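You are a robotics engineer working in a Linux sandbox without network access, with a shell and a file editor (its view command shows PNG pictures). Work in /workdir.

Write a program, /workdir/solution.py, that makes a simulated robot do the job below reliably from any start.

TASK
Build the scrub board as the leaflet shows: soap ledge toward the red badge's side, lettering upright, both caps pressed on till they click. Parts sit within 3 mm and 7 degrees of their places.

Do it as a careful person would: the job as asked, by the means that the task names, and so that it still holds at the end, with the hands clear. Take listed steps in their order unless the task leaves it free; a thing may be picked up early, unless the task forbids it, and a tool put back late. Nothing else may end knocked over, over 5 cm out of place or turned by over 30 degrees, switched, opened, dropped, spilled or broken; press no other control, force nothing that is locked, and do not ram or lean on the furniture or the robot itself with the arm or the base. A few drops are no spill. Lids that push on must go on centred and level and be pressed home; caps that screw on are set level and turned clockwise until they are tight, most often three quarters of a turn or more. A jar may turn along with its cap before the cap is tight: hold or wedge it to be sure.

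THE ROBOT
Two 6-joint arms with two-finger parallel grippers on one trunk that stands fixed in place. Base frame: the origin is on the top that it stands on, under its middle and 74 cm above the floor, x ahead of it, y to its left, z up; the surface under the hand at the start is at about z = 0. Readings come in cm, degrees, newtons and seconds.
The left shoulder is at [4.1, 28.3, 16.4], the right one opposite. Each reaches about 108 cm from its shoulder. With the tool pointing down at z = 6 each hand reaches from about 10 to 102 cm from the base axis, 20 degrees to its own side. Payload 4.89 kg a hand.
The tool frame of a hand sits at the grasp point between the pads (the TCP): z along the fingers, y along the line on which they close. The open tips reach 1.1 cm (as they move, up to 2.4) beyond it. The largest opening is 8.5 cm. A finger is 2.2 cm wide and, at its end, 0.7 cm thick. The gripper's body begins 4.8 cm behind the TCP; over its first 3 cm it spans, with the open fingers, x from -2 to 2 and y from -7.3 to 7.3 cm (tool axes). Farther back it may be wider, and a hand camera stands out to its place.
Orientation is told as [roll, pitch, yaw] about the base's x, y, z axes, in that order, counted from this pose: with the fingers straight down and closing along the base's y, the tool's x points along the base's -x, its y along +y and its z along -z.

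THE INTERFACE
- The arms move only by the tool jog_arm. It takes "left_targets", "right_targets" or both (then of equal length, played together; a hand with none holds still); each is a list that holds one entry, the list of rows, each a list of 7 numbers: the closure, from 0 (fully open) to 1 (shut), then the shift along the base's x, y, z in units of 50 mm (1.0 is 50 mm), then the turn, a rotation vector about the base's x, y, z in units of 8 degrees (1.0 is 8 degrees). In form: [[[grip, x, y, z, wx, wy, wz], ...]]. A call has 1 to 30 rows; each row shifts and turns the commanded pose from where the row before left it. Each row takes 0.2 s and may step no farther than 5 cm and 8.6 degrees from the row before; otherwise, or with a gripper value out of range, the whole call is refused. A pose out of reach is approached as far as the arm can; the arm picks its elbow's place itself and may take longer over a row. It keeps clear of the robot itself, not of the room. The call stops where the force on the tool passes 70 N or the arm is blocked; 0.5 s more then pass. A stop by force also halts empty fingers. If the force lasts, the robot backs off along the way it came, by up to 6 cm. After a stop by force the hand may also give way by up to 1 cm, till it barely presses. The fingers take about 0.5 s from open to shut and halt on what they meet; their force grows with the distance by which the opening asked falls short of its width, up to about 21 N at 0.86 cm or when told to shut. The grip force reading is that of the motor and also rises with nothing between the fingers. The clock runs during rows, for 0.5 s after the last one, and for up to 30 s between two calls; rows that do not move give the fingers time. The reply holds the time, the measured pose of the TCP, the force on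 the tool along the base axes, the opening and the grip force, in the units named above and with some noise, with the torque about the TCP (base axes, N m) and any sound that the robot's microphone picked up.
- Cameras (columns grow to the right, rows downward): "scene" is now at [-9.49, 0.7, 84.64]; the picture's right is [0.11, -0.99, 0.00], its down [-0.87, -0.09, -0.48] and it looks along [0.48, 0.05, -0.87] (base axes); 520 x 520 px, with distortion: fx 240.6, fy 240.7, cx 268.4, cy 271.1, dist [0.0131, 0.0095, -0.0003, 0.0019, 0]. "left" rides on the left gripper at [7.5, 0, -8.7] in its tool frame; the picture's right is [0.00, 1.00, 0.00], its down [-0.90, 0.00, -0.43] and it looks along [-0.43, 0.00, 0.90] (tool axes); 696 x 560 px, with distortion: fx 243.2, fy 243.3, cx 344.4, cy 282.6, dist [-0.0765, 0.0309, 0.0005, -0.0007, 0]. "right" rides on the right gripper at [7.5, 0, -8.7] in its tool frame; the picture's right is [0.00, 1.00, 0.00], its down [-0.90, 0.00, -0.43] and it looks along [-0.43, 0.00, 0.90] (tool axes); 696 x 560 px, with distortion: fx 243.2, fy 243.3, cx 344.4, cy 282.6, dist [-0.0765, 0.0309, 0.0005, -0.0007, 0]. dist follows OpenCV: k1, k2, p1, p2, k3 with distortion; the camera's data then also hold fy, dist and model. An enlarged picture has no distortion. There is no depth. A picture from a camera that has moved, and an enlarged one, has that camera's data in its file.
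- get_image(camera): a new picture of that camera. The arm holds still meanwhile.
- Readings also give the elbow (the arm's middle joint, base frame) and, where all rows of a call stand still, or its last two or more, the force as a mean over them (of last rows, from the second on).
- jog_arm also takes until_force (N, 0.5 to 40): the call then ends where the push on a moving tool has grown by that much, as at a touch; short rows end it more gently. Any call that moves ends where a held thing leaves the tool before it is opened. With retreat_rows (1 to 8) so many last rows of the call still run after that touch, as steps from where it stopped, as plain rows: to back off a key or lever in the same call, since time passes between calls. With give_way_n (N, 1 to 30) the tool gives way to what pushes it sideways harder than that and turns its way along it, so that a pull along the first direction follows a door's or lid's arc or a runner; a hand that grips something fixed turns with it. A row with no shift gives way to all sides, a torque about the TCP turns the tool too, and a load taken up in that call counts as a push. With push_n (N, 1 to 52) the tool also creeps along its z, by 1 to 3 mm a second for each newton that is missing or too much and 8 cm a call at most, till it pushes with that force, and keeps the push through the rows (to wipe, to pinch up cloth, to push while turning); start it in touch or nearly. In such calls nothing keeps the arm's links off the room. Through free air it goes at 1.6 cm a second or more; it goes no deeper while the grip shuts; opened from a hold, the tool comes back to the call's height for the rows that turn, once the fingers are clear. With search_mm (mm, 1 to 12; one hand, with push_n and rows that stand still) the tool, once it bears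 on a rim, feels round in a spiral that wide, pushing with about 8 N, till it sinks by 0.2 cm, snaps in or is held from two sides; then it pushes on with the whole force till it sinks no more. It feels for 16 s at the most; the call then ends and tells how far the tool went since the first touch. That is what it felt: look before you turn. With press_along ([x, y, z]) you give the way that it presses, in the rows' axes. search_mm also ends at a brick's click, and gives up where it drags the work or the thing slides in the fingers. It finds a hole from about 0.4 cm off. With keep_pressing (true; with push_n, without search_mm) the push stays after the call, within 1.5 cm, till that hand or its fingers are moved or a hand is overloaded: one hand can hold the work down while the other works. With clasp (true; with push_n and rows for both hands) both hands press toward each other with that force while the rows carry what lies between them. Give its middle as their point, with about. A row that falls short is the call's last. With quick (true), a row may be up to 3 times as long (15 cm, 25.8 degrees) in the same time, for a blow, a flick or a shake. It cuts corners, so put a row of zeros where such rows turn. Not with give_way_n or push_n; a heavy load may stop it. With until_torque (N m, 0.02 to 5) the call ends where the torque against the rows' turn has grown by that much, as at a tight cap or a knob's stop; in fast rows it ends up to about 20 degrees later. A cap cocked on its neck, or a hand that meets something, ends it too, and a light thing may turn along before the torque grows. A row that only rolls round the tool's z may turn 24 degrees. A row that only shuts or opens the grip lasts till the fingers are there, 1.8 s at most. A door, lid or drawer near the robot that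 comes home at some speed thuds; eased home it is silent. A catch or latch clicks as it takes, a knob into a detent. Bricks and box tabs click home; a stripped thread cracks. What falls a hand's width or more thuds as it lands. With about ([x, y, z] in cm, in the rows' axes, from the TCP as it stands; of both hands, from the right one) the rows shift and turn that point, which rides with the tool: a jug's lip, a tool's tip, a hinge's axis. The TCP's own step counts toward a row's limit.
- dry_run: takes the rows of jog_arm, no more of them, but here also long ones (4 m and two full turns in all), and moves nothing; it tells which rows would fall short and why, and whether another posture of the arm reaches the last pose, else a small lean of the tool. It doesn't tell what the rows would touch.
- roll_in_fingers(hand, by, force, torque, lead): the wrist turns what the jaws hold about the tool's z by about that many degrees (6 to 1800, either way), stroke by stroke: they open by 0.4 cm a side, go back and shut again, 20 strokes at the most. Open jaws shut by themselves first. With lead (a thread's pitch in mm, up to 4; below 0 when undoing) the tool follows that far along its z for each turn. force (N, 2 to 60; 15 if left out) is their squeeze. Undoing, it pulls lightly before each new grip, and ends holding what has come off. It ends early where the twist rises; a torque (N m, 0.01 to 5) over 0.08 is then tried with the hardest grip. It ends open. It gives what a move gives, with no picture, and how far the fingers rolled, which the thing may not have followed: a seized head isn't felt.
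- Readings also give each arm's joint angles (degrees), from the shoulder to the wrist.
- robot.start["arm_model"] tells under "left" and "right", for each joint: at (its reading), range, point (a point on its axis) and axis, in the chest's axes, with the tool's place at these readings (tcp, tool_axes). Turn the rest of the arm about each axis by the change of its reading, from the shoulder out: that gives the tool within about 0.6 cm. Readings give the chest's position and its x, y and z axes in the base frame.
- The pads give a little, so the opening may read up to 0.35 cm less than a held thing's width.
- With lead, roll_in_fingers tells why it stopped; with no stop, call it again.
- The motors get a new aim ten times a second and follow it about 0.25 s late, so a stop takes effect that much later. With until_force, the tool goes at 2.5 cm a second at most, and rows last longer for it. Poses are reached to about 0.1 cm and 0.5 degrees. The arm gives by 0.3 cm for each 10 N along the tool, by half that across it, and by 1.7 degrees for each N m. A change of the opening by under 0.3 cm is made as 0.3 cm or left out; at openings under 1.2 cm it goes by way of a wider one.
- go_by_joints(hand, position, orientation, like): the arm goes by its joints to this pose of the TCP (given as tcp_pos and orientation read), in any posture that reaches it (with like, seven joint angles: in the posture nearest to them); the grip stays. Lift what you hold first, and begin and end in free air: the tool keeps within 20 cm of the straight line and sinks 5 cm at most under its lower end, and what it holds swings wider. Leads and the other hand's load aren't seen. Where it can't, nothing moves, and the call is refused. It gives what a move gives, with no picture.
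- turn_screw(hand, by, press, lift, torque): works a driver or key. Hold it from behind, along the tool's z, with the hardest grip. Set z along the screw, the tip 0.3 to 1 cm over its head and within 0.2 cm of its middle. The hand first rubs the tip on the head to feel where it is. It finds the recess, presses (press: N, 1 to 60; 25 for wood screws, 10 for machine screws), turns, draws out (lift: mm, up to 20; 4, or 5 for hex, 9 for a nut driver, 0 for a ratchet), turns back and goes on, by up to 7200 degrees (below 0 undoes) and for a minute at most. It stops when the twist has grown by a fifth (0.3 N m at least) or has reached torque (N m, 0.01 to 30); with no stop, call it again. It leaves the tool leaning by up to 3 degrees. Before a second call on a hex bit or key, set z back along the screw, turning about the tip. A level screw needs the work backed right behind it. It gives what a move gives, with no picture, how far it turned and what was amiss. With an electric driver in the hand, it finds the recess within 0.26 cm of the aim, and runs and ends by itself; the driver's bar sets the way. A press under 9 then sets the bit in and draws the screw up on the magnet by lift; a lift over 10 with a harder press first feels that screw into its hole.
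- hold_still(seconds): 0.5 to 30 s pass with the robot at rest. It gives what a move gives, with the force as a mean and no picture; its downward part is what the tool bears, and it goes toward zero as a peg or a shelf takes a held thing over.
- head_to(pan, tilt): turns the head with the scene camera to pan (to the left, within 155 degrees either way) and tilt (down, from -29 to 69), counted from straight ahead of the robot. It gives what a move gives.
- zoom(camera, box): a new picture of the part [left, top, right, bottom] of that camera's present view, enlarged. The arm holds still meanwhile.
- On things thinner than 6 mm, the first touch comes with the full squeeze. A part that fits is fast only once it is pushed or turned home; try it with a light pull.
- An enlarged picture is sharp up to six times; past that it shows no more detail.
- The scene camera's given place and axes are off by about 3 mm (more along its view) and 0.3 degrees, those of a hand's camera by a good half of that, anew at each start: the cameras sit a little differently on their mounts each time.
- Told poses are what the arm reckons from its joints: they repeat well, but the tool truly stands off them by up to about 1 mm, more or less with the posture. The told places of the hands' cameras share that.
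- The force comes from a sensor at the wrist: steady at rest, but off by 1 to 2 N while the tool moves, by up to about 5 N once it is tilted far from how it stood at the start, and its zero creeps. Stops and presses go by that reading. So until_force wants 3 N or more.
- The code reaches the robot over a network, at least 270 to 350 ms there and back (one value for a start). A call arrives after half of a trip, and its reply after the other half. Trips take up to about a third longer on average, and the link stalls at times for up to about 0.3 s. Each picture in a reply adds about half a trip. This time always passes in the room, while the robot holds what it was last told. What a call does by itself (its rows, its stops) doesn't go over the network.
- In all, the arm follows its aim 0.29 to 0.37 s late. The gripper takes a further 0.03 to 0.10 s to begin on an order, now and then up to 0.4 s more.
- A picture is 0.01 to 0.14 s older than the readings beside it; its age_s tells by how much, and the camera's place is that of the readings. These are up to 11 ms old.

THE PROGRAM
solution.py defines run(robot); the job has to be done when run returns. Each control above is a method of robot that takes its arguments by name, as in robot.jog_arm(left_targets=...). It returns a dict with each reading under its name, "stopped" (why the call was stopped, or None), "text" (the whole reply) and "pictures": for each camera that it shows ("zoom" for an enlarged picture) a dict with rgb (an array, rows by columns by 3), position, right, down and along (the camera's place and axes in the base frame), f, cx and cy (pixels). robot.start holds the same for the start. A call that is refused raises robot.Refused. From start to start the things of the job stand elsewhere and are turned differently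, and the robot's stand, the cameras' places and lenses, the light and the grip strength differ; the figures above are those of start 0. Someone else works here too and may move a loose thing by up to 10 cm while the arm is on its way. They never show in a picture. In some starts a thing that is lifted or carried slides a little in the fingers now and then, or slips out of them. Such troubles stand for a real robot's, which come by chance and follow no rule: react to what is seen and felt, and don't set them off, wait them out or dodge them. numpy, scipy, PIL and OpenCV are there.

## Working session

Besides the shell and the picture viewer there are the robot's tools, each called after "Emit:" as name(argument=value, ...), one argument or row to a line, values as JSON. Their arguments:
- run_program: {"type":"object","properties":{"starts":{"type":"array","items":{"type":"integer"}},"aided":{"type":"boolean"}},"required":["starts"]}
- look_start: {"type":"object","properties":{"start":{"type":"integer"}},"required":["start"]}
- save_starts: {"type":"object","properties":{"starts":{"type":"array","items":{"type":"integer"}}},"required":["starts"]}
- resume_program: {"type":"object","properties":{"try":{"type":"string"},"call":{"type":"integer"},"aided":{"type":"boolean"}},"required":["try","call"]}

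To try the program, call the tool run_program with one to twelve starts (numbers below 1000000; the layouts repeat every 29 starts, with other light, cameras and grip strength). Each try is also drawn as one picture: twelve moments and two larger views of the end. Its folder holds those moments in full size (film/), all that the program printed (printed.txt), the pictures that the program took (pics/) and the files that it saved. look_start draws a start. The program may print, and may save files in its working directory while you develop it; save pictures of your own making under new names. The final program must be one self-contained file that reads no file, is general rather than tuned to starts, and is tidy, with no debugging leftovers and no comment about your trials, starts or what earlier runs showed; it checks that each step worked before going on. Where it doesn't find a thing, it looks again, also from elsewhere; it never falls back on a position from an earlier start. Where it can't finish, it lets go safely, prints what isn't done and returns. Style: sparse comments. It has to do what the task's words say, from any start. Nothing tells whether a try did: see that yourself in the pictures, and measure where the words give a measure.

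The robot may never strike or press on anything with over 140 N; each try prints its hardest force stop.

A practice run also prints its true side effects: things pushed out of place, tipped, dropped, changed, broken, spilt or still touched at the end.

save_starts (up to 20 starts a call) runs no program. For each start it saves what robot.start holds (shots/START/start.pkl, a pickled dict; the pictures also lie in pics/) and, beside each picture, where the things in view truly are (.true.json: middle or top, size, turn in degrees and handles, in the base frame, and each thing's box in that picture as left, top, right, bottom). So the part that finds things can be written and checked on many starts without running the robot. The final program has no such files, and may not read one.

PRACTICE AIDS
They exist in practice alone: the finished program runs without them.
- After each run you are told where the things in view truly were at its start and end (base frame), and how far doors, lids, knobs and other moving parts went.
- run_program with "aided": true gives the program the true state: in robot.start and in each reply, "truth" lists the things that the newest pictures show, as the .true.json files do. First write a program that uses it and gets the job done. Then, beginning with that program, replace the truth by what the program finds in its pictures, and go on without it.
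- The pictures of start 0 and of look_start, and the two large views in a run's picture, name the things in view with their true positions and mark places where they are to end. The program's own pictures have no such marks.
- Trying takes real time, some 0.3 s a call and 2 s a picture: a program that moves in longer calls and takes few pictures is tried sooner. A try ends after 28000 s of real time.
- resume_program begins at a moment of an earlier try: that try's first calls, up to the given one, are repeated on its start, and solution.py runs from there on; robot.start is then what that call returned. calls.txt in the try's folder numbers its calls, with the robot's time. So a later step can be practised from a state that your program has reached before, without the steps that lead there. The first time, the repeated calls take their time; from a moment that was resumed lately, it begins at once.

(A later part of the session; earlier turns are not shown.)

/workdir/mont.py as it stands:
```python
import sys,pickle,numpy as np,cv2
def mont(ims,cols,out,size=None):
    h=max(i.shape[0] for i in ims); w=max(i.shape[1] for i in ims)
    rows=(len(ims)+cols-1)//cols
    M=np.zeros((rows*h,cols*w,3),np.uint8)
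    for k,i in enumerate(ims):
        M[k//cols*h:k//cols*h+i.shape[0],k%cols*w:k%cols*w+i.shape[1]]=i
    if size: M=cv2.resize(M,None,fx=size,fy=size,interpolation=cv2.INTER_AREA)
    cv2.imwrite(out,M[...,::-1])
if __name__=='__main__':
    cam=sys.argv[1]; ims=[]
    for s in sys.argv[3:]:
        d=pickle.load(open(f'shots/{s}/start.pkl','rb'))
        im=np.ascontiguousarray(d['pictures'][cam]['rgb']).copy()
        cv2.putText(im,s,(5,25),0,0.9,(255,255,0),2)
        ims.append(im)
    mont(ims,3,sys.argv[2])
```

```bash
cd /workdir && cat m2.py meas.py dev/lib0.py tab2.py; ls runs; ls runs/009_start100 runs/009_start100/pics
```

```text
import sys,cv2,numpy as np
from mont import mont
rot=sys.argv[1]=='r'; cols=int(sys.argv[2]); out=sys.argv[3]
ims=[]
for f in sys.argv[4:]:
    im=cv2.imread(f)[...,::-1]
    if rot: im=im[::-1,::-1]
    im=im.copy(); cv2.putText(im,f.split('/')[-1][:-4],(5,20),0,0.6,(255,255,0),2); ims.append(im)
mont(ims,cols,out)
import pickle,numpy as np,cv2
np.set_printoptions(precision=3,suppress=True,linewidth=160)
def L(f): return pickle.load(open(f+'.pkl','rb'))
def ray(p,u,v):
    x=(u-p['cx'])/p['f']; y=(v-p['cy'])/p.get('fy',p['f'])
    if 'dist' in p:
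        x,y=cv2.undistortPoints(np.array([[[x,y]]]),np.eye(3),np.array(p['dist'],float)).ravel()
    d=x*p['right']+y*p['down']+p['along']; return d/np.linalg.norm(d)
def onp(p,u,v,val,ax=2):
    d=ray(p,u,v); return p['position']+d*(val-p['position'][ax])/d[ax]
def tri(obs):
    A=np.zeros((3,3));b=np.zeros(3)
    for p,u,v in obs:
        d=ray(p,u,v); M=np.eye(3)-np.outer(d,d); A+=M; b+=M@p['position']
    return np.linalg.solve(A,b)
import numpy as np, cv2, pickle, math
from scipy.spatial.transform import Rotation as Rot
R0=np.diag([-1.,1,-1])
def rpy(o): return Rot.from_euler('xyz',o,degrees=True).as_matrix()@R0
class Bot:
    def __init__(s,robot):
        s.r=robot; s.last=robot.start; s.g={'left':0.,'right':0.}
    def pos(s,h): return np.array(s.last[h+'_tcp_pos'],float)
    def rot(s,h): return rpy(s.last[h+'_orientation'])
    def rows(s,h,p,R=None,g=None,step=4.5,astep=8):
        p0,Ra=s.pos(h),s.rot(h)
        if R is None: R=Ra
        if g is None: g=s.g[h]
        d=np.array(p,float)-p0; w=Rot.from_matrix(R@Ra.T).as_rotvec(degrees=True)
        n=max(1,math.ceil(np.linalg.norm(d)/step),math.ceil(np.linalg.norm(w)/astep))
        s.g[h]=g
        return [[g,*(d/n/5),*(w/n/8)]]*n
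    def go(s,h,p,R=None,g=None,step=4.5,astep=8,**k):
        rows=s.rows(h,p,R,g,step,astep)
        for i in range(0,len(rows),30):
            s.last=s.r.jog_arm(**{h+'_targets':[[list(map(float,r)) for r in rows[i:i+30]]]},**k)
            if s.last['stopped']: print('STOP',s.last['stopped']); break
        return s.last
def save(name,pic):
    cv2.imwrite(name+'.png',np.asarray(pic['rgb'])[...,::-1]); pickle.dump(pic,open(name+'.pkl','wb'))
def project(pic,P):
    d=np.atleast_2d(P)-pic['position']
    x=d@pic['right']/(d@pic['along']); y=d@pic['down']/(d@pic['along'])
    if 'dist' in pic:
        k1,k2,p1,p2,k3=pic['dist']; r2=x*x+y*y; s=1+k1*r2+k2*r2*r2+k3*r2**3
        x,y=x*s+2*p1*x*y+p2*(r2+2*x*x), y*s+p1*(r2+2*y*y)+2*p2*x*y
    return np.stack([pic['f']*x+pic['cx'],pic.get('fy',pic['f'])*y+pic['cy']],-1)
def shot(b,h,name,pts=(),z=6):
    pic=b.r.get_image(camera=h)['pictures'][h]; save(name,pic)
    for i,P in enumerate(pts):
        u,v=project(pic,P)[0]; w,hh=348/z,280/z
        u=np.clip(u,w,696-w); v=np.clip(v,hh,560-hh)
        try:
            save('%s_%d'%(name,i),b.r.zoom(camera=h,box=[int(u-w),int(v-hh),int(u+w),int(v+hh)])['pictures']['zoom'])
        except Exception as e: print(e)
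    return pic
import json,sys,pickle,glob
for s in map(int,sys.argv[1:]):
    th={}
    for c in ['scene','left','right']:
        for t in json.load(open(f'shots/{s}/pics/000_{c}.true.json'))['things']:
            th[(t['name'],tuple(t['centre']))]=t
    d=pickle.load(open(f'shots/{s}/start.pkl','rb'))
    print('==',s,'cam',d['pictures']['scene']['position'],'head' if 'head pan, tilt' in d else '')
    out=[]
    for k in sorted(th):
        t=th[k]
        if t['centre'][2]>50: continue
        n={'scrub board frame':'FRAME','scrub board leaflet':'leaflet','scrubber parts board':'board','dowel cap':'cap','wooden slat':'W','zinc slat':'Z','soap ledge':'ledge','head panel':'panel','crown rail':'rail'}.get(t['name'],t['name'])
        out.append('%s(%.1f,%.1f,%.1f y%d%s)'%(n,*t['centre'],t['yaw'],' t%d'%t['tilt'] if t['tilt'] else ''))
    print(' '.join(out))
002_start1
004_start0
005_start0
006_start0
007_start0
008_start0
009_start100
009_start101
009_start102
009_start103
009_start104
009_start105
009_start106
009_start107
009_start108
009_start109
009_start110
009_start111
runs/009_start100:
calls.txt
film
film.png
pics
printed.txt
solution.py
survey.pkl

runs/009_start100/pics:
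000_left.json
000_left.png
000_right.json
000_right.png
000_scene.json
000_scene.png
003_right.json
003_right.png
006_right.json
006_right.png
010_left.json
010_left.png
012_left.json
012_left.png
015_left.json
015_left.png
017_left.json
017_left.png
```

```bash
cd /workdir && python m2.py r 3 tmp/s100.png runs/009_start100/pics/0{03_right,06_right,10_left,12_left,15_left,17_left}.png && python m2.py r 3 tmp/s101.png runs/009_start101/pics/0{03_right,06_right,10_left,12_left,15_left,17_left}.png; python -c "
import pickle
d=pickle.load(open('runs/009_start100/survey.pkl','rb'))
for v in d[:1]:
    print({k:(x if k!='rgb' else x.shape) for k,x in v['pic'].items()}); print(v['truth'])
"
```

```text
{'position': array([ 39.48, -16.09,  42.36]), 'right': array([0.0011, 1.    , 0.0028]), 'down': array([ 0.9033, -0.0023,  0.429 ]), 'along': array([ 0.429 ,  0.002 , -0.9033]), 'f': 243.2, 'cx': 344.4, 'cy': 282.6, 'fy': 243.3, 'dist': array([-0.0765,  0.0309,  0.0005, -0.0007,  0.    ]), 'model': 'radial', 'age_s': 0.038, 'rgb': (560, 696, 3)}
[{'name': 'scrub board frame', 'centre': [37.1, 8.0, 14.0], 'size': [20.8, 12.4, 26.2], 'yaw': -90.0, 'tilt': 0, 'foot_top_z': [0.9, 27.1]}, {'name': 'zinc slat', 'centre': [19.9, 24.4, 1.6], 'size': [16.0, 1.3, 2.0], 'yaw': 3.0, 'tilt': 4, 'foot_top_z': [0.0, 3.2]}, {'name': 'zinc slat', 'centre': [31.9, -14.2, 1.9], 'size': [16.0, 1.3, 2.0], 'yaw': -90.0, 'tilt': 0, 'foot_top_z': [0.9, 2.9]}, {'name': 'zinc slat', 'centre': [37.1, 30.2, 1.9], 'size': [16.0, 1.3, 2.0], 'yaw': -90.0, 'tilt': 0, 'foot_top_z': [0.9, 2.9]}, {'name': 'zinc slat', 'centre': [26.3, -14.2, 1.9], 'size': [16.0, 1.3, 2.0], 'yaw': -90.0, 'tilt': 0, 'foot_top_z': [0.9, 2.9]}, {'name': 'wooden slat', 'centre': [31.7, 30.2, 1.9], 'size': [16.0, 1.3, 2.0], 'yaw': -90.0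, 'tilt': 0, 'foot_top_z': [0.9, 2.9]}, {'name': 'wooden slat', 'centre': [37.5, -14.2, 1.9], 'size': [16.0, 1.3, 2.0], 'yaw': -90.0, 'tilt': 0, 'foot_top_z': [0.9, 2.9]}, {'name': 'wooden slat', 'centre': [44.2, 31.3, 1.9], 'size': [16.0, 1.3, 2.0], 'yaw': -92.0, 'tilt': 0, 'foot_top_z': [0.9, 2.9]}, {'name': 'soap ledge', 'centre': [45.4, -14.2, 1.9], 'size': [16.0, 3.6, 1.9], 'yaw': -90.0, 'tilt': 0, 'foot_top_z': [0.9, 2.8]}, {'name': 'head panel', 'centre': [55.0, 10.1, 1.0], 'size': [16.0, 1.2, 4.4], 'yaw': 108.0, 'tilt': 102, 'foot_top_z': [0.0, 2.1]}, {'name': 'crown rail', 'centre': [17.2, 5.1, 0.7], 'size': [21.6, 3.0, 1.4], 'yaw': -105.0, 'tilt': 0, 'foot_top_z': [0.0, 1.4]}, {'name': 'dowel cap', 'centre': [31.5, 11.0, 2.0], 'size': [2.2, 2.2, 2.1], 'yaw': -90.0, 'tilt': 0, 'foot_top_z': [0.9, 3.0]}, {'name': 'dowel cap', 'centre': [51.7, -5.6, 1.1], 'size': [2.2, 2.2, 2.1], 'yaw': -85.0, 'tilt': 88, 'foot_top_z': [-0.4, 2.6]}, {'name': 'scrub board leaflet', 'centre': [63.6, -23.0, 13.3], 'size': [42.0, 19.3, 26.5], 'yaw': -90.0, 'tilt': 0, 'foot_top_z': [0.0, 26.5]}, {'name': 'folded orange t-shirt', 'centre': [35.1, 69.0, 3.1], 'size': [18.9, 22.9, 2.1], 'yaw': -89.0, 'tilt': 0, 'foot_top_z': [2.1, 4.2]}, {'name': 'folded orange t-shirt', 'centre': [36.1, 69.4, 1.0], 'size': [18.9, 22.9, 2.1], 'yaw': -91.0, 'tilt': 0, 'foot_top_z': [-0.2, 2.2]}]
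```

View /workdir/tmp/s100.png

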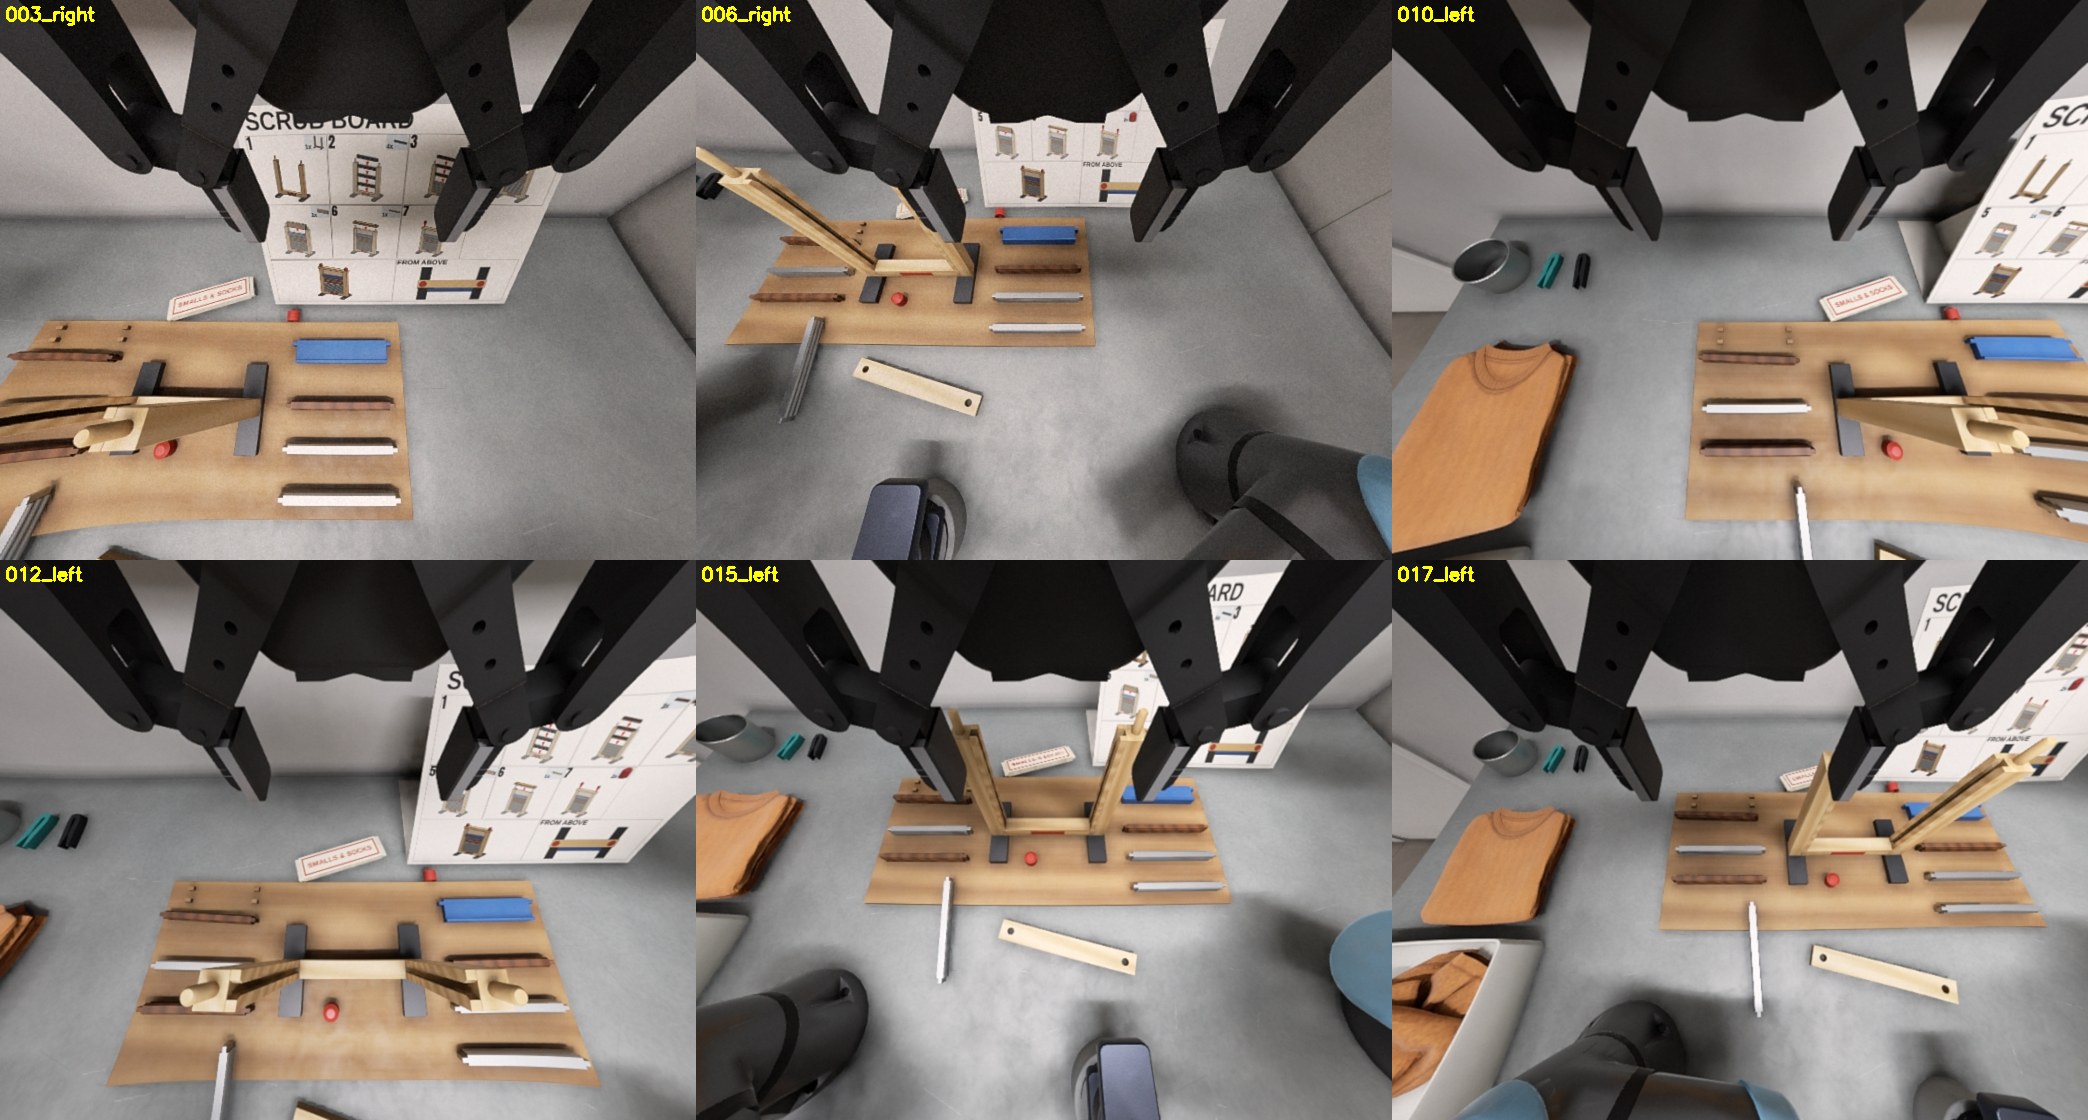

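```bash
cd /workdir && python - <<'E'
import cv2,numpy as np
from mont import mont
ims=[]
for s in range(101,112):
    for n in ['015_left']:
        im=cv2.imread(f'runs/009_start{s}/pics/{n}.png')[::-1,::-1,::-1][130:].copy()
        cv2.putText(im,str(s),(5,20),0,0.6,(255,255,0),2); ims.append(im)
mont(ims,3,'tmp/var.png')
E
```

```text
(no output)
```

View /workdir/tmp/var.png

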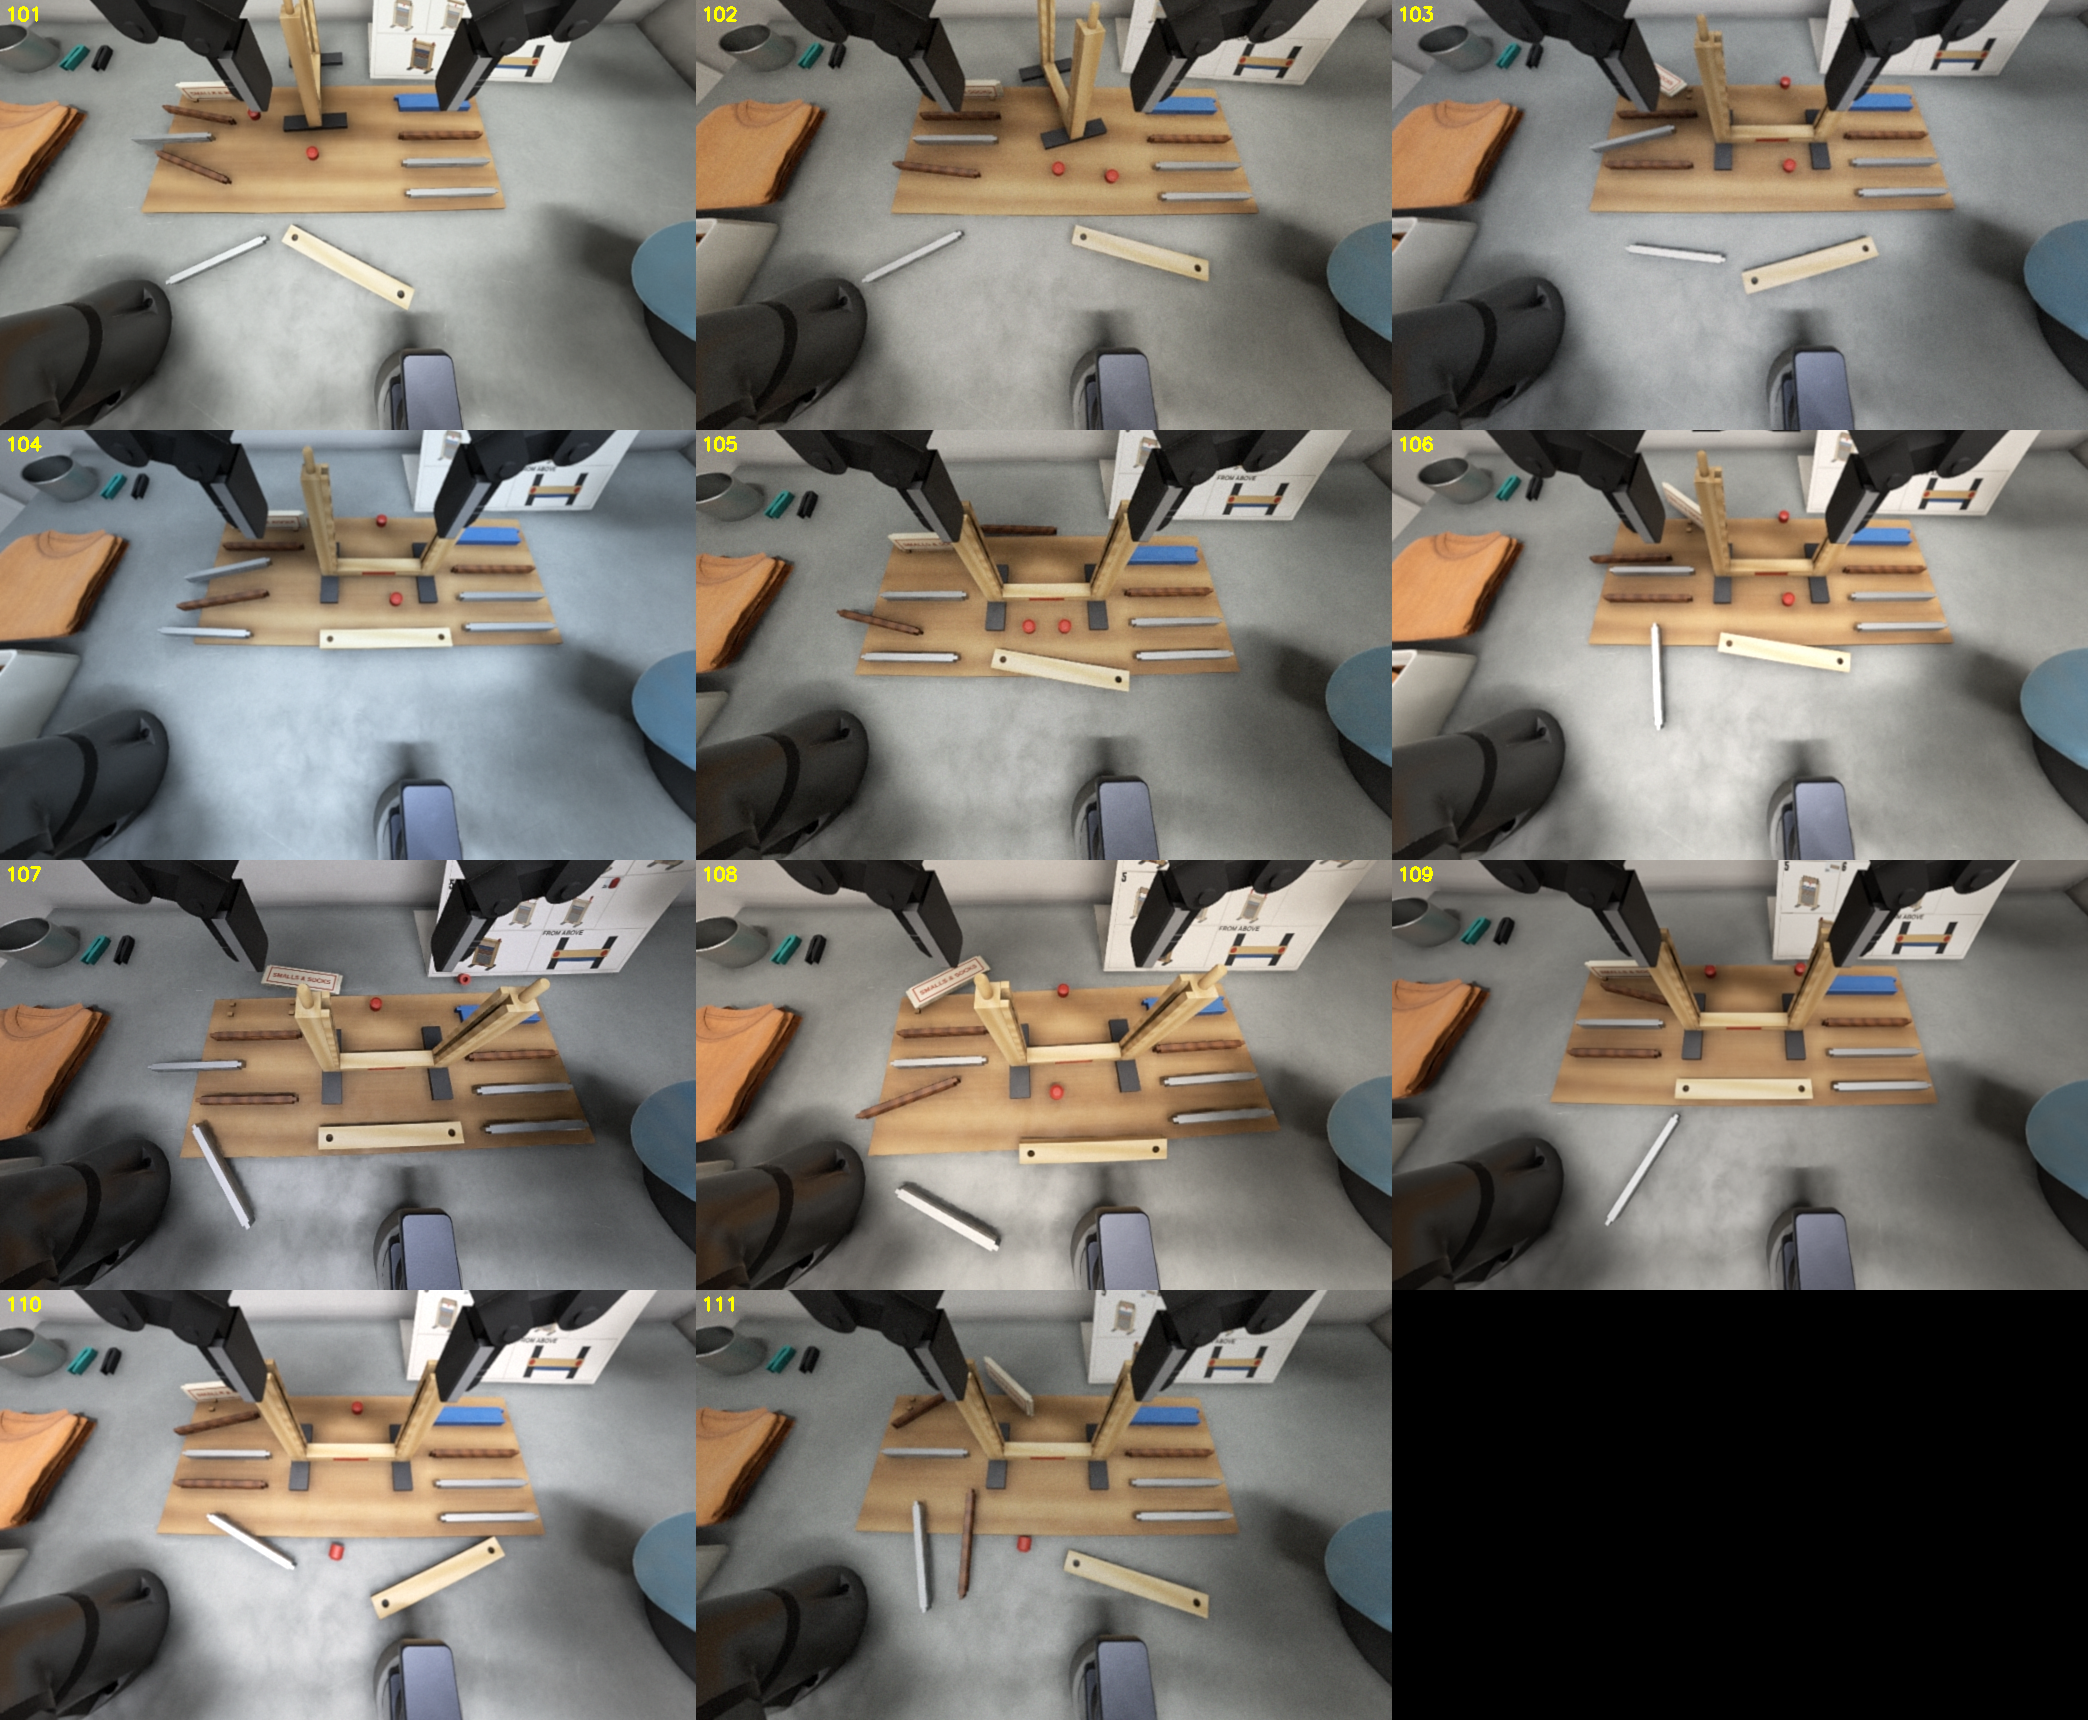

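```bash
cd /workdir && ls runs/005_start0/*.png runs/007_start0/*.png | tr '\n' ' '; cat mont.py; python tab2.py $(seq 0 28) | cut -c1-520
```

```text
runs/005_start0/A.png runs/005_start0/A_0.png runs/005_start0/A_1.png runs/005_start0/A_2.png runs/005_start0/A_3.png runs/005_start0/A_4.png runs/005_start0/A_5.png runs/005_start0/B.png runs/005_start0/B_0.png runs/005_start0/B_1.png runs/005_start0/B_2.png runs/005_start0/B_3.png runs/005_start0/C.png runs/005_start0/C_0.png runs/005_start0/C_1.png runs/005_start0/C_2.png runs/005_start0/D.png runs/005_start0/D_0.png runs/005_start0/D_1.png runs/005_start0/D_2.png runs/005_start0/D_3.png runs/005_start0/D_4.png runs/005_start0/E.png runs/005_start0/E_0.png runs/005_start0/E_1.png runs/005_start0/E_2.png runs/005_start0/E_3.png runs/005_start0/E_4.png runs/005_start0/F.png runs/005_start0/F_0.png runs/005_start0/F_1.png runs/005_start0/F_2.png runs/005_start0/G.png runs/005_start0/G_0.png runs/005_start0/G_1.png runs/005_start0/G_2.png runs/005_start0/film.png runs/007_start0/after0.png runs/007_start0/after1.png runs/007_start0/film.png runs/007_start0/in0.png runs/007_start0/in0_0.png runs/007_start0/in1.png runs/007_start0/in1_0.png runs/007_start0/inw0.png runs/007_start0/inw0_0.png runs/007_start0/inw1.png runs/007_start0/inw1_0.png runs/007_start0/low0.png runs/007_start0/low0_0.png runs/007_start0/low1.png runs/007_start0/low1_0.png runs/007_start0/pre0.png runs/007_start0/pre0_0.png runs/007_start0/pre1.png runs/007_start0/pre1_0.png import sys,pickle,numpy as np,cv2
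def mont(ims,cols,out,size=None):
    h=max(i.shape[0] for i in ims); w=max(i.shape[1] for i in ims)
    rows=(len(ims)+cols-1)//cols
    M=np.zeros((rows*h,cols*w,3),np.uint8)
    for k,i in enumerate(ims):
        M[k//cols*h:k//cols*h+i.shape[0],k%cols*w:k%cols*w+i.shape[1]]=i
    if size: M=cv2.resize(M,None,fx=size,fy=size,interpolation=cv2.INTER_AREA)
    cv2.imwrite(out,M[...,::-1])
if __name__=='__main__':
    cam=sys.argv[1]; ims=[]
    for s in sys.argv[3:]:
        d=pickle.load(open(f'shots/{s}/start.pkl','rb'))
        im=np.ascontiguousarray(d['pictures'][cam]['rgb']).copy()
        cv2.putText(im,s,(5,25),0,0.9,(255,255,0),2)
        ims.append(im)
    mont(ims,3,sys.argv[2])
== 0 cam [-9.49  0.7  84.64] head
rail(19.4,-1.3,1.3 y-44 t4) cap(45.9,2.4,2.0 y-104) cap(52.0,4.7,1.4 y43 t29) panel(48.1,25.2,3.1 y-90) FRAME(37.1,3.0,14.0 y-90) ledge(45.4,-19.2,1.9 y-90) W(31.0,30.8,1.9 y63) W(37.5,-19.2,1.9 y-90) W(42.5,25.2,1.9 y-90) Z(17.3,17.4,1.0 y-92) Z(26.3,-19.2,1.9 y-90) Z(31.9,-19.2,1.9 y-90) Z(37.1,25.2,1.9 y-90)
== 1 cam [  1.28   3.36 107.71] 
rail(26.1,13.0,1.6 y-90) cap(48.8,9.8,2.0 y24) cap(48.9,14.7,2.0 y56) panel(54.5,31.2,1.1 y108 t96) FRAME(37.1,13.0,14.0 y-90) leaflet(62.5,-12.7,13.3 y-91) board(37.1,13.0,0.9 y-90) ledge(45.4,-9.2,1.9 y-90) W(33.1,44.5,1.9 y-92) W(37.5,-9.2,1.9 y-90) W(42.5,35.2,1.9 y-90) Z(24.7,41.7,1.9 y-74) Z(26.3,-9.2,1.9 y-90) Z(31.9,-9.2,1.9 y-90) Z(37.1,35.2,1.9 y-90)
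== 2 cam [-9.34  1.31 84.88] head
rail(26.1,8.0,1.6 y-90) cap(31.5,5.0,2.0 y-90) cap(31.5,11.0,2.0 y-90) panel(46.6,34.8,3.1 y-32) FRAME(37.1,8.0,14.0 y-90) board(37.1,8.0,0.9 y-90) ledge(45.4,-14.2,1.9 y-90) W(30.1,38.9,1.9 y-63) W(37.5,-14.2,1.9 y-90) W(50.5,10.2,1.9 y129) Z(19.4,23.6,1.0 y85) Z(26.3,-14.2,1.9 y-90) Z(31.9,-14.2,1.9 y-90) Z(37.1,30.2,1.9 y-90)
== 3 cam [ 6.79 74.52 72.11] 
rail(15.7,-6.9,0.7 y-101) cap(50.5,13.0,2.0 y-66) cap(54.7,8.6,1.1 y73 t180) panel(45.8,29.4,3.1 y90) FRAME(37.4,3.3,14.0 y-90) board(37.4,3.3,0.9 y-90) ledge(45.6,-19.0,1.9 y-90) W(32.2,25.5,1.9 y-90) W(37.7,-18.9,1.9 y-90) W(43.0,25.4,1.9 y-90) Z(13.4,28.5,1.0 y8) Z(26.5,-18.9,1.9 y-90) Z(32.1,-18.9,1.9 y-90) Z(37.6,25.5,1.9 y-90)
== 4 cam [-13.98  58.38 121.99] 
rail(17.2,-10.0,0.7 y-101) cap(26.4,7.0,2.0 y30) cap(31.5,0.0,2.0 y-90) panel(47.4,10.6,3.1 y-105) FRAME(37.1,3.0,14.0 y-90) board(37.1,3.0,0.9 y-90) ledge(45.4,-19.2,1.9 y-90) W(31.7,25.2,1.9 y-90) W(37.5,-19.2,1.9 y-90) W(51.3,21.4,1.8 y-2 t6) Z(17.0,22.8,1.0 y103) Z(26.3,-19.2,1.9 y-90) Z(31.9,-19.2,1.9 y-90) Z(37.4,27.2,1.9 y-96)
== 5 cam [ -7.03  -0.84 111.88] 
rail(13.0,-1.6,0.7 y-89) cap(41.4,9.4,2.0 y-166) cap(41.5,14.6,2.0 y-170) panel(41.6,26.7,3.1 y-90) FRAME(28.2,1.3,14.0 y2) leaflet(57.6,-32.9,13.3 y-85) board(30.7,4.4,0.9 y-90) ledge(39.2,-17.7,1.9 y-90) W(25.1,29.0,1.9 y88) W(31.3,-17.8,1.9 y-90) W(36.3,19.5,1.9 y91) Z(18.3,31.3,1.9 y98) Z(20.1,-17.8,1.9 y-90) Z(25.7,-17.8,1.9 y-90) Z(30.6,26.6,1.9 y-90)
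== 6 cam [-14.86  42.62  96.75] 
rail(11.1,-3.9,0.7 y-102) cap(35.8,28.3,2.0 y-28) cap(43.0,9.7,2.0 y-102) panel(43.1,25.2,3.1 y-90) FRAME(32.1,3.0,14.0 y-90) leaflet(58.4,-30.4,13.3 y-87) board(32.1,3.0,0.9 y-90) ledge(40.4,-19.2,1.9 y-90) W(24.6,31.1,1.9 y98) W(32.5,-19.2,1.9 y-90) W(47.2,28.1,1.0 y-92) Z(12.4,18.6,1.5 y-173 t4) Z(21.3,-19.2,1.9 y-90) Z(26.9,-19.2,1.9 y-90) Z(32.1,25.2,1.9 y-90)
== 7 cam [  5.57  -5.99 107.08] 
black peg(60.7,59.0,0.8 y-82) rail(21.4,-1.9,1.2 y-84 t11) cap(31.5,6.0,2.0 y-90) cap(48.7,-7.3,2.0 y8) panel(51.5,22.1,3.0 y-44 t8) FRAME(37.1,3.0,14.0 y-90) leaflet(63.7,-16.0,13.3 y-90) ledge(45.4,-19.2,1.9 y-90) W(31.7,25.2,1.9 y-90) W(37.5,-19.2,1.9 y-90) W(41.9,28.9,1.9 y-97) Z(23.1,32.7,1.8 y124 t10) Z(26.3,-19.2,1.9 y-90) Z(31.9,-19.2,1.9 y-90) Z(36.1,27.4,1.9 y-100)
== 8 cam [  8.84 -14.89 111.33] 
rail(26.1,3.0,1.6 y-90) cap(46.2,3.4,2.0 y142) cap(52.4,-11.3,1.1 y104 t88) panel(50.0,16.8,3.1 y-104) FRAME(37.1,3.0,14.0 y-90) leaflet(64.3,-28.5,13.3 y-88) ledge(45.4,-19.2,1.9 y-90) W(31.7,25.2,1.9 y-90) W(37.5,-19.2,1.9 y-90) W(42.5,25.2,1.9 y-90) Z(19.5,28.5,1.6 y-19 t4) Z(26.3,-19.2,1.9 y-90) Z(31.9,-19.2,1.9 y-90) Z(37.1,25.2,1.9 y-90)
== 9 cam [-9.7   0.95 84.47] head
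black peg(60.7,59.0,0.8 y-82) rail(17.5,1.5,1.3 y-124 t4) cap(45.4,8.7,2.0 y-11) cap(51.7,-6.0,1.1 y76 t88) panel(44.8,28.8,3.1 y-86) FRAME(35.2,5.9,14.0 y-86) ledge(45.0,-15.7,1.9 y-86) W(28.4,27.7,1.9 y-86) W(37.1,-16.2,1.9 y-86) W(39.2,28.4,1.9 y-86) Z(17.7,27.1,1.6 y-117 t8) Z(25.9,-16.9,1.9 y-86) Z(31.5,-16.6,1.9 y-86) Z(33.8,28.1,1.9 y-86)
== 10 cam [-9.62  0.88 84.54] head
black peg(55.7,64.0,0.8 y-82) rail(17.9,6.1,1.5 y-82 t16) cap(42.1,10.4,2.0 y-53) cap(49.2,18.3,1.1 y-31 t180) panel(42.8,29.6,3.1 y-89) FRAME(32.0,7.3,14.0 y-89) leaflet(58.7,-22.6,13.3 y-92) board(32.0,7.3,0.9 y-89) ledge(40.6,-14.8,1.9 y-89) W(26.4,29.5,1.9 y-89) W(32.6,-14.9,1.9 y-89) W(37.2,29.6,1.9 y-89) Z(21.2,33.4,1.9 y-85) Z(21.4,-15.0,1.9 y-89) Z(27.0,-14.9,1.9 y-89) Z(31.5,36.8,1.9 y96)
== 11 cam [-3.72 46.08 96.36] 
rail(20.5,0.2,1.3 y-133 t4) cap(32.0,5.9,2.0 y-89) cap(49.6,9.9,2.0 y-38) panel(48.2,23.1,3.1 y-89) FRAME(37.7,3.1,14.0 y-89) leaflet(63.9,-24.2,13.3 y-90) board(37.7,3.1,0.9 y-89) ledge(46.5,-19.0,1.9 y-89) W(31.8,32.3,1.9 y-94) W(38.5,-19.1,1.9 y-89) W(42.6,25.4,1.9 y-89) Z(19.8,22.0,1.6 y-38 t5) Z(27.3,-19.4,1.9 y-89) Z(32.9,-19.3,1.9 y-89) Z(37.2,31.1,1.9 y-87)
== 12 cam [ -7.5   73.37 122.85] 
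rail(17.1,1.5,1.3 y-177 t3) cap(30.6,1.4,2.0 y-91) cap(51.0,-15.8,1.1 y97 t88) folded orange t-shirt(35.1,64.0,3.1 y-89) panel(47.5,26.3,3.1 y-91) FRAME(36.2,4.3,14.0 y-91) ledge(44.3,-18.0,1.9 y-91) W(33.2,24.8,1.9 y85) W(36.3,-17.9,1.9 y-91) W(41.9,26.4,1.9 y-91) Z(17.0,30.4,1.5 y-157 t4) Z(25.1,-17.8,1.9 y-91) Z(30.7,-17.8,1.9 y-91) Z(36.5,26.5,1.9 y-91)
== 13 cam [-14.31  72.72  49.19] 
rail(17.2,5.1,0.7 y-105) cap(31.5,11.0,2.0 y-90) cap(51.7,-5.6,1.1 y-85 t88) panel(55.0,10.1,1.0 y108 t102) FRAME(37.1,8.0,14.0 y-90) leaflet(63.6,-23.0,13.3 y-90) board(37.1,8.0,0.9 y-90) ledge(45.4,-14.2,1.9 y-90) W(31.7,30.2,1.9 y-90) W(37.5,-14.2,1.9 y-90) W(44.2,31.3,1.9 y-92) Z(19.9,24.4,1.6 y3 t4) Z(26.3,-14.2,1.9 y-90) Z(31.9,-14.2,1.9 y-90) Z(37.1,30.2,1.9 y-90)
== 14 cam [-5.77 86.58 54.9 ] 
rail(16.1,8.9,0.7 y64) cap(34.8,15.2,2.0 y-176) cap(43.5,27.6,2.0 y101) panel(48.5,35.6,3.1 y-89) FRAME(50.9,15.7,13.6 y-176 t3) leaflet(63.2,-17.2,13.3 y-91) board(37.8,13.2,0.9 y-89) ledge(46.4,-8.9,1.9 y-89) W(31.9,37.1,1.9 y-110) W(38.5,-9.0,1.9 y-89) W(43.3,39.1,1.9 y-102) Z(16.6,28.9,1.0 y-65) Z(27.3,-9.2,1.9 y-89) Z(32.9,-9.1,1.9 y-89) Z(37.8,42.7,1.9 y92)
== 15 cam [-1.69 70.85 69.26] 
rail(17.6,-6.6,0.7 y75) cap(30.1,-3.3,2.0 y-180) cap(31.5,6.0,2.0 y-90) panel(48.1,25.2,3.1 y-90) FRAME(47.7,5.7,13.6 y-163 t3) leaflet(63.4,-30.2,13.3 y-94) board(37.1,3.0,0.9 y-90) ledge(45.4,-19.2,1.9 y-90) W(31.2,27.8,1.9 y84) W(37.5,-19.2,1.9 y-90) W(42.5,25.2,1.9 y-90) Z(16.9,28.9,1.0 y118) Z(26.3,-19.2,1.9 y-90) Z(31.9,-19.2,1.9 y-90) Z(37.1,25.2,1.9 y-90)
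== 16 cam [-9.3   0.83 84.84] head
rail(15.7,-2.5,0.7 y104) cap(31.9,-0.1,2.0 y-90) cap(50.7,-0.8,2.0 y-64) panel(53.6,27.7,1.2 y-128 t94) FRAME(37.5,2.9,14.0 y-90) board(37.5,2.9,0.9 y-90) ledge(45.9,-19.2,1.9 y-90) W(31.9,25.1,1.9 y-90) W(38.0,-19.3,1.9 y-90) W(42.7,25.2,1.9 y-90) Z(17.2,18.7,1.0 y85) Z(26.8,-19.3,1.9 y-90) Z(32.4,-19.3,1.9 y-90) Z(37.2,28.8,1.9 y106)
== 17 cam [-9.88  1.12 84.33] head
rail(24.6,2.2,1.6 y-89) cap(31.5,0.0,2.0 y-90) cap(48.9,1.6,2.0 y49) panel(48.1,25.2,3.1 y-90) FRAME(37.1,3.0,14.0 y-90) leaflet(63.0,-26.6,13.3 y-88) board(37.1,3.0,0.9 y-90) ledge(45.4,-19.2,1.9 y-90) W(31.2,30.7,1.9 y-79) W(37.5,-19.2,1.9 y-90) W(42.5,25.2,1.9 y-90) Z(25.3,32.5,1.9 y89) Z(26.3,-19.2,1.9 y-90) Z(31.9,-19.2,1.9 y-90) Z(37.2,31.0,1.9 y104)
== 18 cam [ -2.33 -14.37 114.06] 
black peg(55.7,64.0,0.8 y-82) rail(19.5,6.0,1.6 y-100) cap(26.5,5.0,2.0 y-90) cap(26.5,11.0,2.0 y-90) panel(43.1,30.2,3.1 y-90) FRAME(32.1,8.0,14.0 y-90) leaflet(59.9,-26.6,13.3 y-90) ledge(40.4,-14.2,1.9 y-90) W(27.2,37.3,1.9 y78) W(32.5,-14.2,1.9 y-90) W(47.2,13.7,1.0 y87) Z(21.3,-14.2,1.9 y-90) Z(21.3,30.2,1.9 y-90) Z(26.9,-14.2,1.9 y-90) Z(32.1,30.2,1.9 y-90)
== 19 cam [-9.45  0.76 84.69] head
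rail(22.4,1.3,1.4 y81 t12) cap(31.5,0.0,2.0 y-90) cap(50.2,-0.6,2.0 y85) panel(52.0,20.0,2.9 y46 t8) FRAME(37.1,3.0,14.0 y-90) ledge(45.4,-19.2,1.9 y-90) W(31.7,25.2,1.9 y-90) W(37.5,-19.2,1.9 y-90) W(40.0,30.0,1.9 y92) Z(19.0,21.7,1.6 y9 t4) Z(26.3,-19.2,1.9 y-90) Z(31.9,-19.2,1.9 y-90) Z(37.1,25.2,1.9 y-90)
== 20 cam [-10.05   1.17  84.19] head
rail(14.5,2.0,1.6 y-88) cap(36.5,3.3,2.0 y-90) cap(42.6,-14.8,1.2 y-148 t141) panel(42.6,17.9,0.6 y-99 t90) FRAME(25.5,2.3,14.0 y-88) leaflet(53.8,-28.4,13.3 y-88) ledge(34.5,-19.6,1.9 y-88) W(19.4,24.3,1.9 y-88) W(26.6,-19.9,1.9 y-88) W(30.2,24.7,1.9 y-88) Z(9.5,26.5,1.7 y39 t6) Z(15.4,-20.2,1.9 y-88) Z(21.0,-20.0,1.9 y-88) Z(24.7,34.0,1.9 y93)
== 21 cam [-10.24   1.02  84.02] head
black peg(50.7,59.0,0.8 y-82) rail(12.4,1.1,1.5 y-89 t25) cap(20.6,6.4,2.0 y-88) cap(39.0,4.6,2.0 y-147) panel(41.6,26.8,1.5 y-52 t90) FRAME(26.3,3.6,14.0 y-88) leaflet(54.0,-24.9,13.3 y-90) ledge(35.6,-18.2,1.9 y-88) teal peg(50.7,65.5,0.8 y-96) W(19.7,29.6,1.9 y111) W(27.7,-18.6,1.9 y-88) W(30.8,26.0,1.9 y-88) Z(4.3,21.7,1.0 y-113) Z(16.5,-19.0,1.9 y-88) Z(22.1,-18.8,1.9 y-88) Z(25.4,25.8,1.9 y-88)
== 22 cam [  3.98 -19.12 107.36] 
black peg(55.7,64.0,0.8 y-82) rail(21.1,8.0,1.6 y-90) cap(43.3,14.6,2.0 y-92) cap(43.9,-3.2,2.0 y42) panel(43.1,30.2,3.1 y-90) FRAME(32.1,8.0,14.0 y-90) leaflet(57.2,-18.9,13.3 y-89) ledge(40.4,-14.2,1.9 y-90) W(26.7,30.2,1.9 y-90) W(32.5,-14.2,1.9 y-90) W(38.1,27.9,1.9 y-104) Z(10.3,22.3,1.0 y150) Z(21.3,-14.2,1.9 y-90) Z(26.9,-14.2,1.9 y-90) Z(32.1,30.2,1.9 y-90)
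== 23 cam [-15.16 100.62  88.25] 
rail(13.0,-5.5,0.7 y-68) cap(16.3,10.2,1.1 y-105 t90) cap(42.0,6.8,2.0 y-178) panel(45.5,32.9,3.1 y95) FRAME(32.1,8.0,14.0 y-90) leaflet(59.5,-25.1,13.3 y-91) board(32.1,8.0,0.9 y-90) ledge(40.4,-14.2,1.9 y-90) W(26.7,30.2,1.9 y-90) W(32.5,-14.2,1.9 y-90) W(38.6,33.6,1.9 y-76) Z(17.9,23.5,1.8 y-117 t12) Z(21.3,-14.2,1.9 y-90) Z(26.9,-14.2,1.9 y-90) Z(32.1,30.2,1.9 y-90)
== 24 cam [-10.01   1.18  84.23] head
rail(11.8,-5.2,0.7 y-107) cap(17.1,11.6,1.1 y-98 t88) cap(45.2,-10.3,2.0 y-112) panel(46.5,16.1,3.0 y-140 t8) FRAME(32.1,8.0,14.0 y-90) leaflet(59.3,-21.4,13.3 y-88) ledge(40.4,-14.2,1.9 y-90) W(17.6,20.5,1.8 y-179 t6) W(32.5,-14.2,1.9 y-90) W(42.6,31.6,1.9 y129) Z(15.6,27.4,1.7 y14 t5) Z(21.3,-14.2,1.9 y-90) Z(26.9,-14.2,1.9 y-90) Z(32.1,30.2,1.9 y-90)
== 25 cam [ -3.98  43.14 102.8 ] 
rail(15.7,-3.8,0.7 y67) cap(31.5,0.0,2.0 y-90) cap(31.5,6.0,2.0 y-90) panel(53.6,22.6,0.6 y84 t90) FRAME(46.8,5.1,13.6 y2 t3) leaflet(63.1,-33.5,13.3 y-90) board(37.1,3.0,0.9 y-90) ledge(45.4,-19.2,1.9 y-90) W(31.7,25.2,1.9 y-90) W(37.5,-19.2,1.9 y-90) W(42.5,25.2,1.9 y-90) Z(19.8,29.5,1.0 y-90) Z(26.3,-19.2,1.9 y-90) Z(28.8,34.7,1.9 y-91) Z(31.9,-19.2,1.9 y-90)
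== 26 cam [-15.63 111.66  52.41] 
rail(26.1,3.0,1.6 y-90) cap(31.5,6.0,2.0 y-90) cap(49.7,-8.5,2.0 y-167) panel(54.3,28.4,0.6 y-96 t90) FRAME(37.1,3.0,14.0 y-90) board(37.1,3.0,0.9 y-90) ledge(45.4,-19.2,1.9 y-90) W(31.7,25.2,1.9 y-90) W(37.5,-19.2,1.9 y-90) W(42.7,29.8,1.9 y-105) Z(26.1,26.6,1.9 y98) Z(26.3,-19.2,1.9 y-90) Z(31.9,-19.2,1.9 y-90) Z(37.1,25.2,1.9 y-90)
== 27 cam [  7.65  -9.11 114.96] 
black peg(60.7,59.0,0.8 y-82) rail(16.1,-6.9,1.2 y-50 t3) cap(31.5,0.0,2.0 y-90) cap(31.5,6.0,2.0 y-90) panel(46.6,5.7,3.1 y-93) FRAME(37.1,3.0,14.0 y-90) leaflet(64.4,-30.0,13.3 y-90) ledge(45.4,-19.2,1.9 y-90) W(30.5,32.2,1.9 y74) W(37.5,-19.2,1.9 y-90) W(41.2,29.9,1.9 y95) Z(16.9,31.5,1.0 y-125) Z(26.3,-19.2,1.9 y-90) Z(31.9,-19.2,1.9 y-90) Z(37.1,25.2,1.9 y-90)
== 28 cam [-10.37  67.76 121.79] 
rail(18.2,-4.9,0.7 y-83) cap(27.3,3.8,2.0 y-92) cap(47.9,3.5,2.0 y3) panel(48.1,25.2,3.1 y-90) FRAME(37.1,3.0,14.0 y-90) board(37.1,3.0,0.9 y-90) ledge(45.4,-19.2,1.9 y-90) W(31.7,25.2,1.9 y-90) W(37.5,-19.2,1.9 y-90) W(42.7,27.5,1.9 y-96) Z(25.8,30.4,1.9 y66) Z(26.3,-19.2,1.9 y-90) Z(31.9,-19.2,1.9 y-90) Z(37.1,25.2,1.9 y-90)
```

```bash
cd /workdir && python m2.py n 3 tmp/a.png runs/005_start0/{E_0,E_1,E_2,E_3,E_4,F_0,F_1,F_2,G_1}.png
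```

```text
(no output)
```

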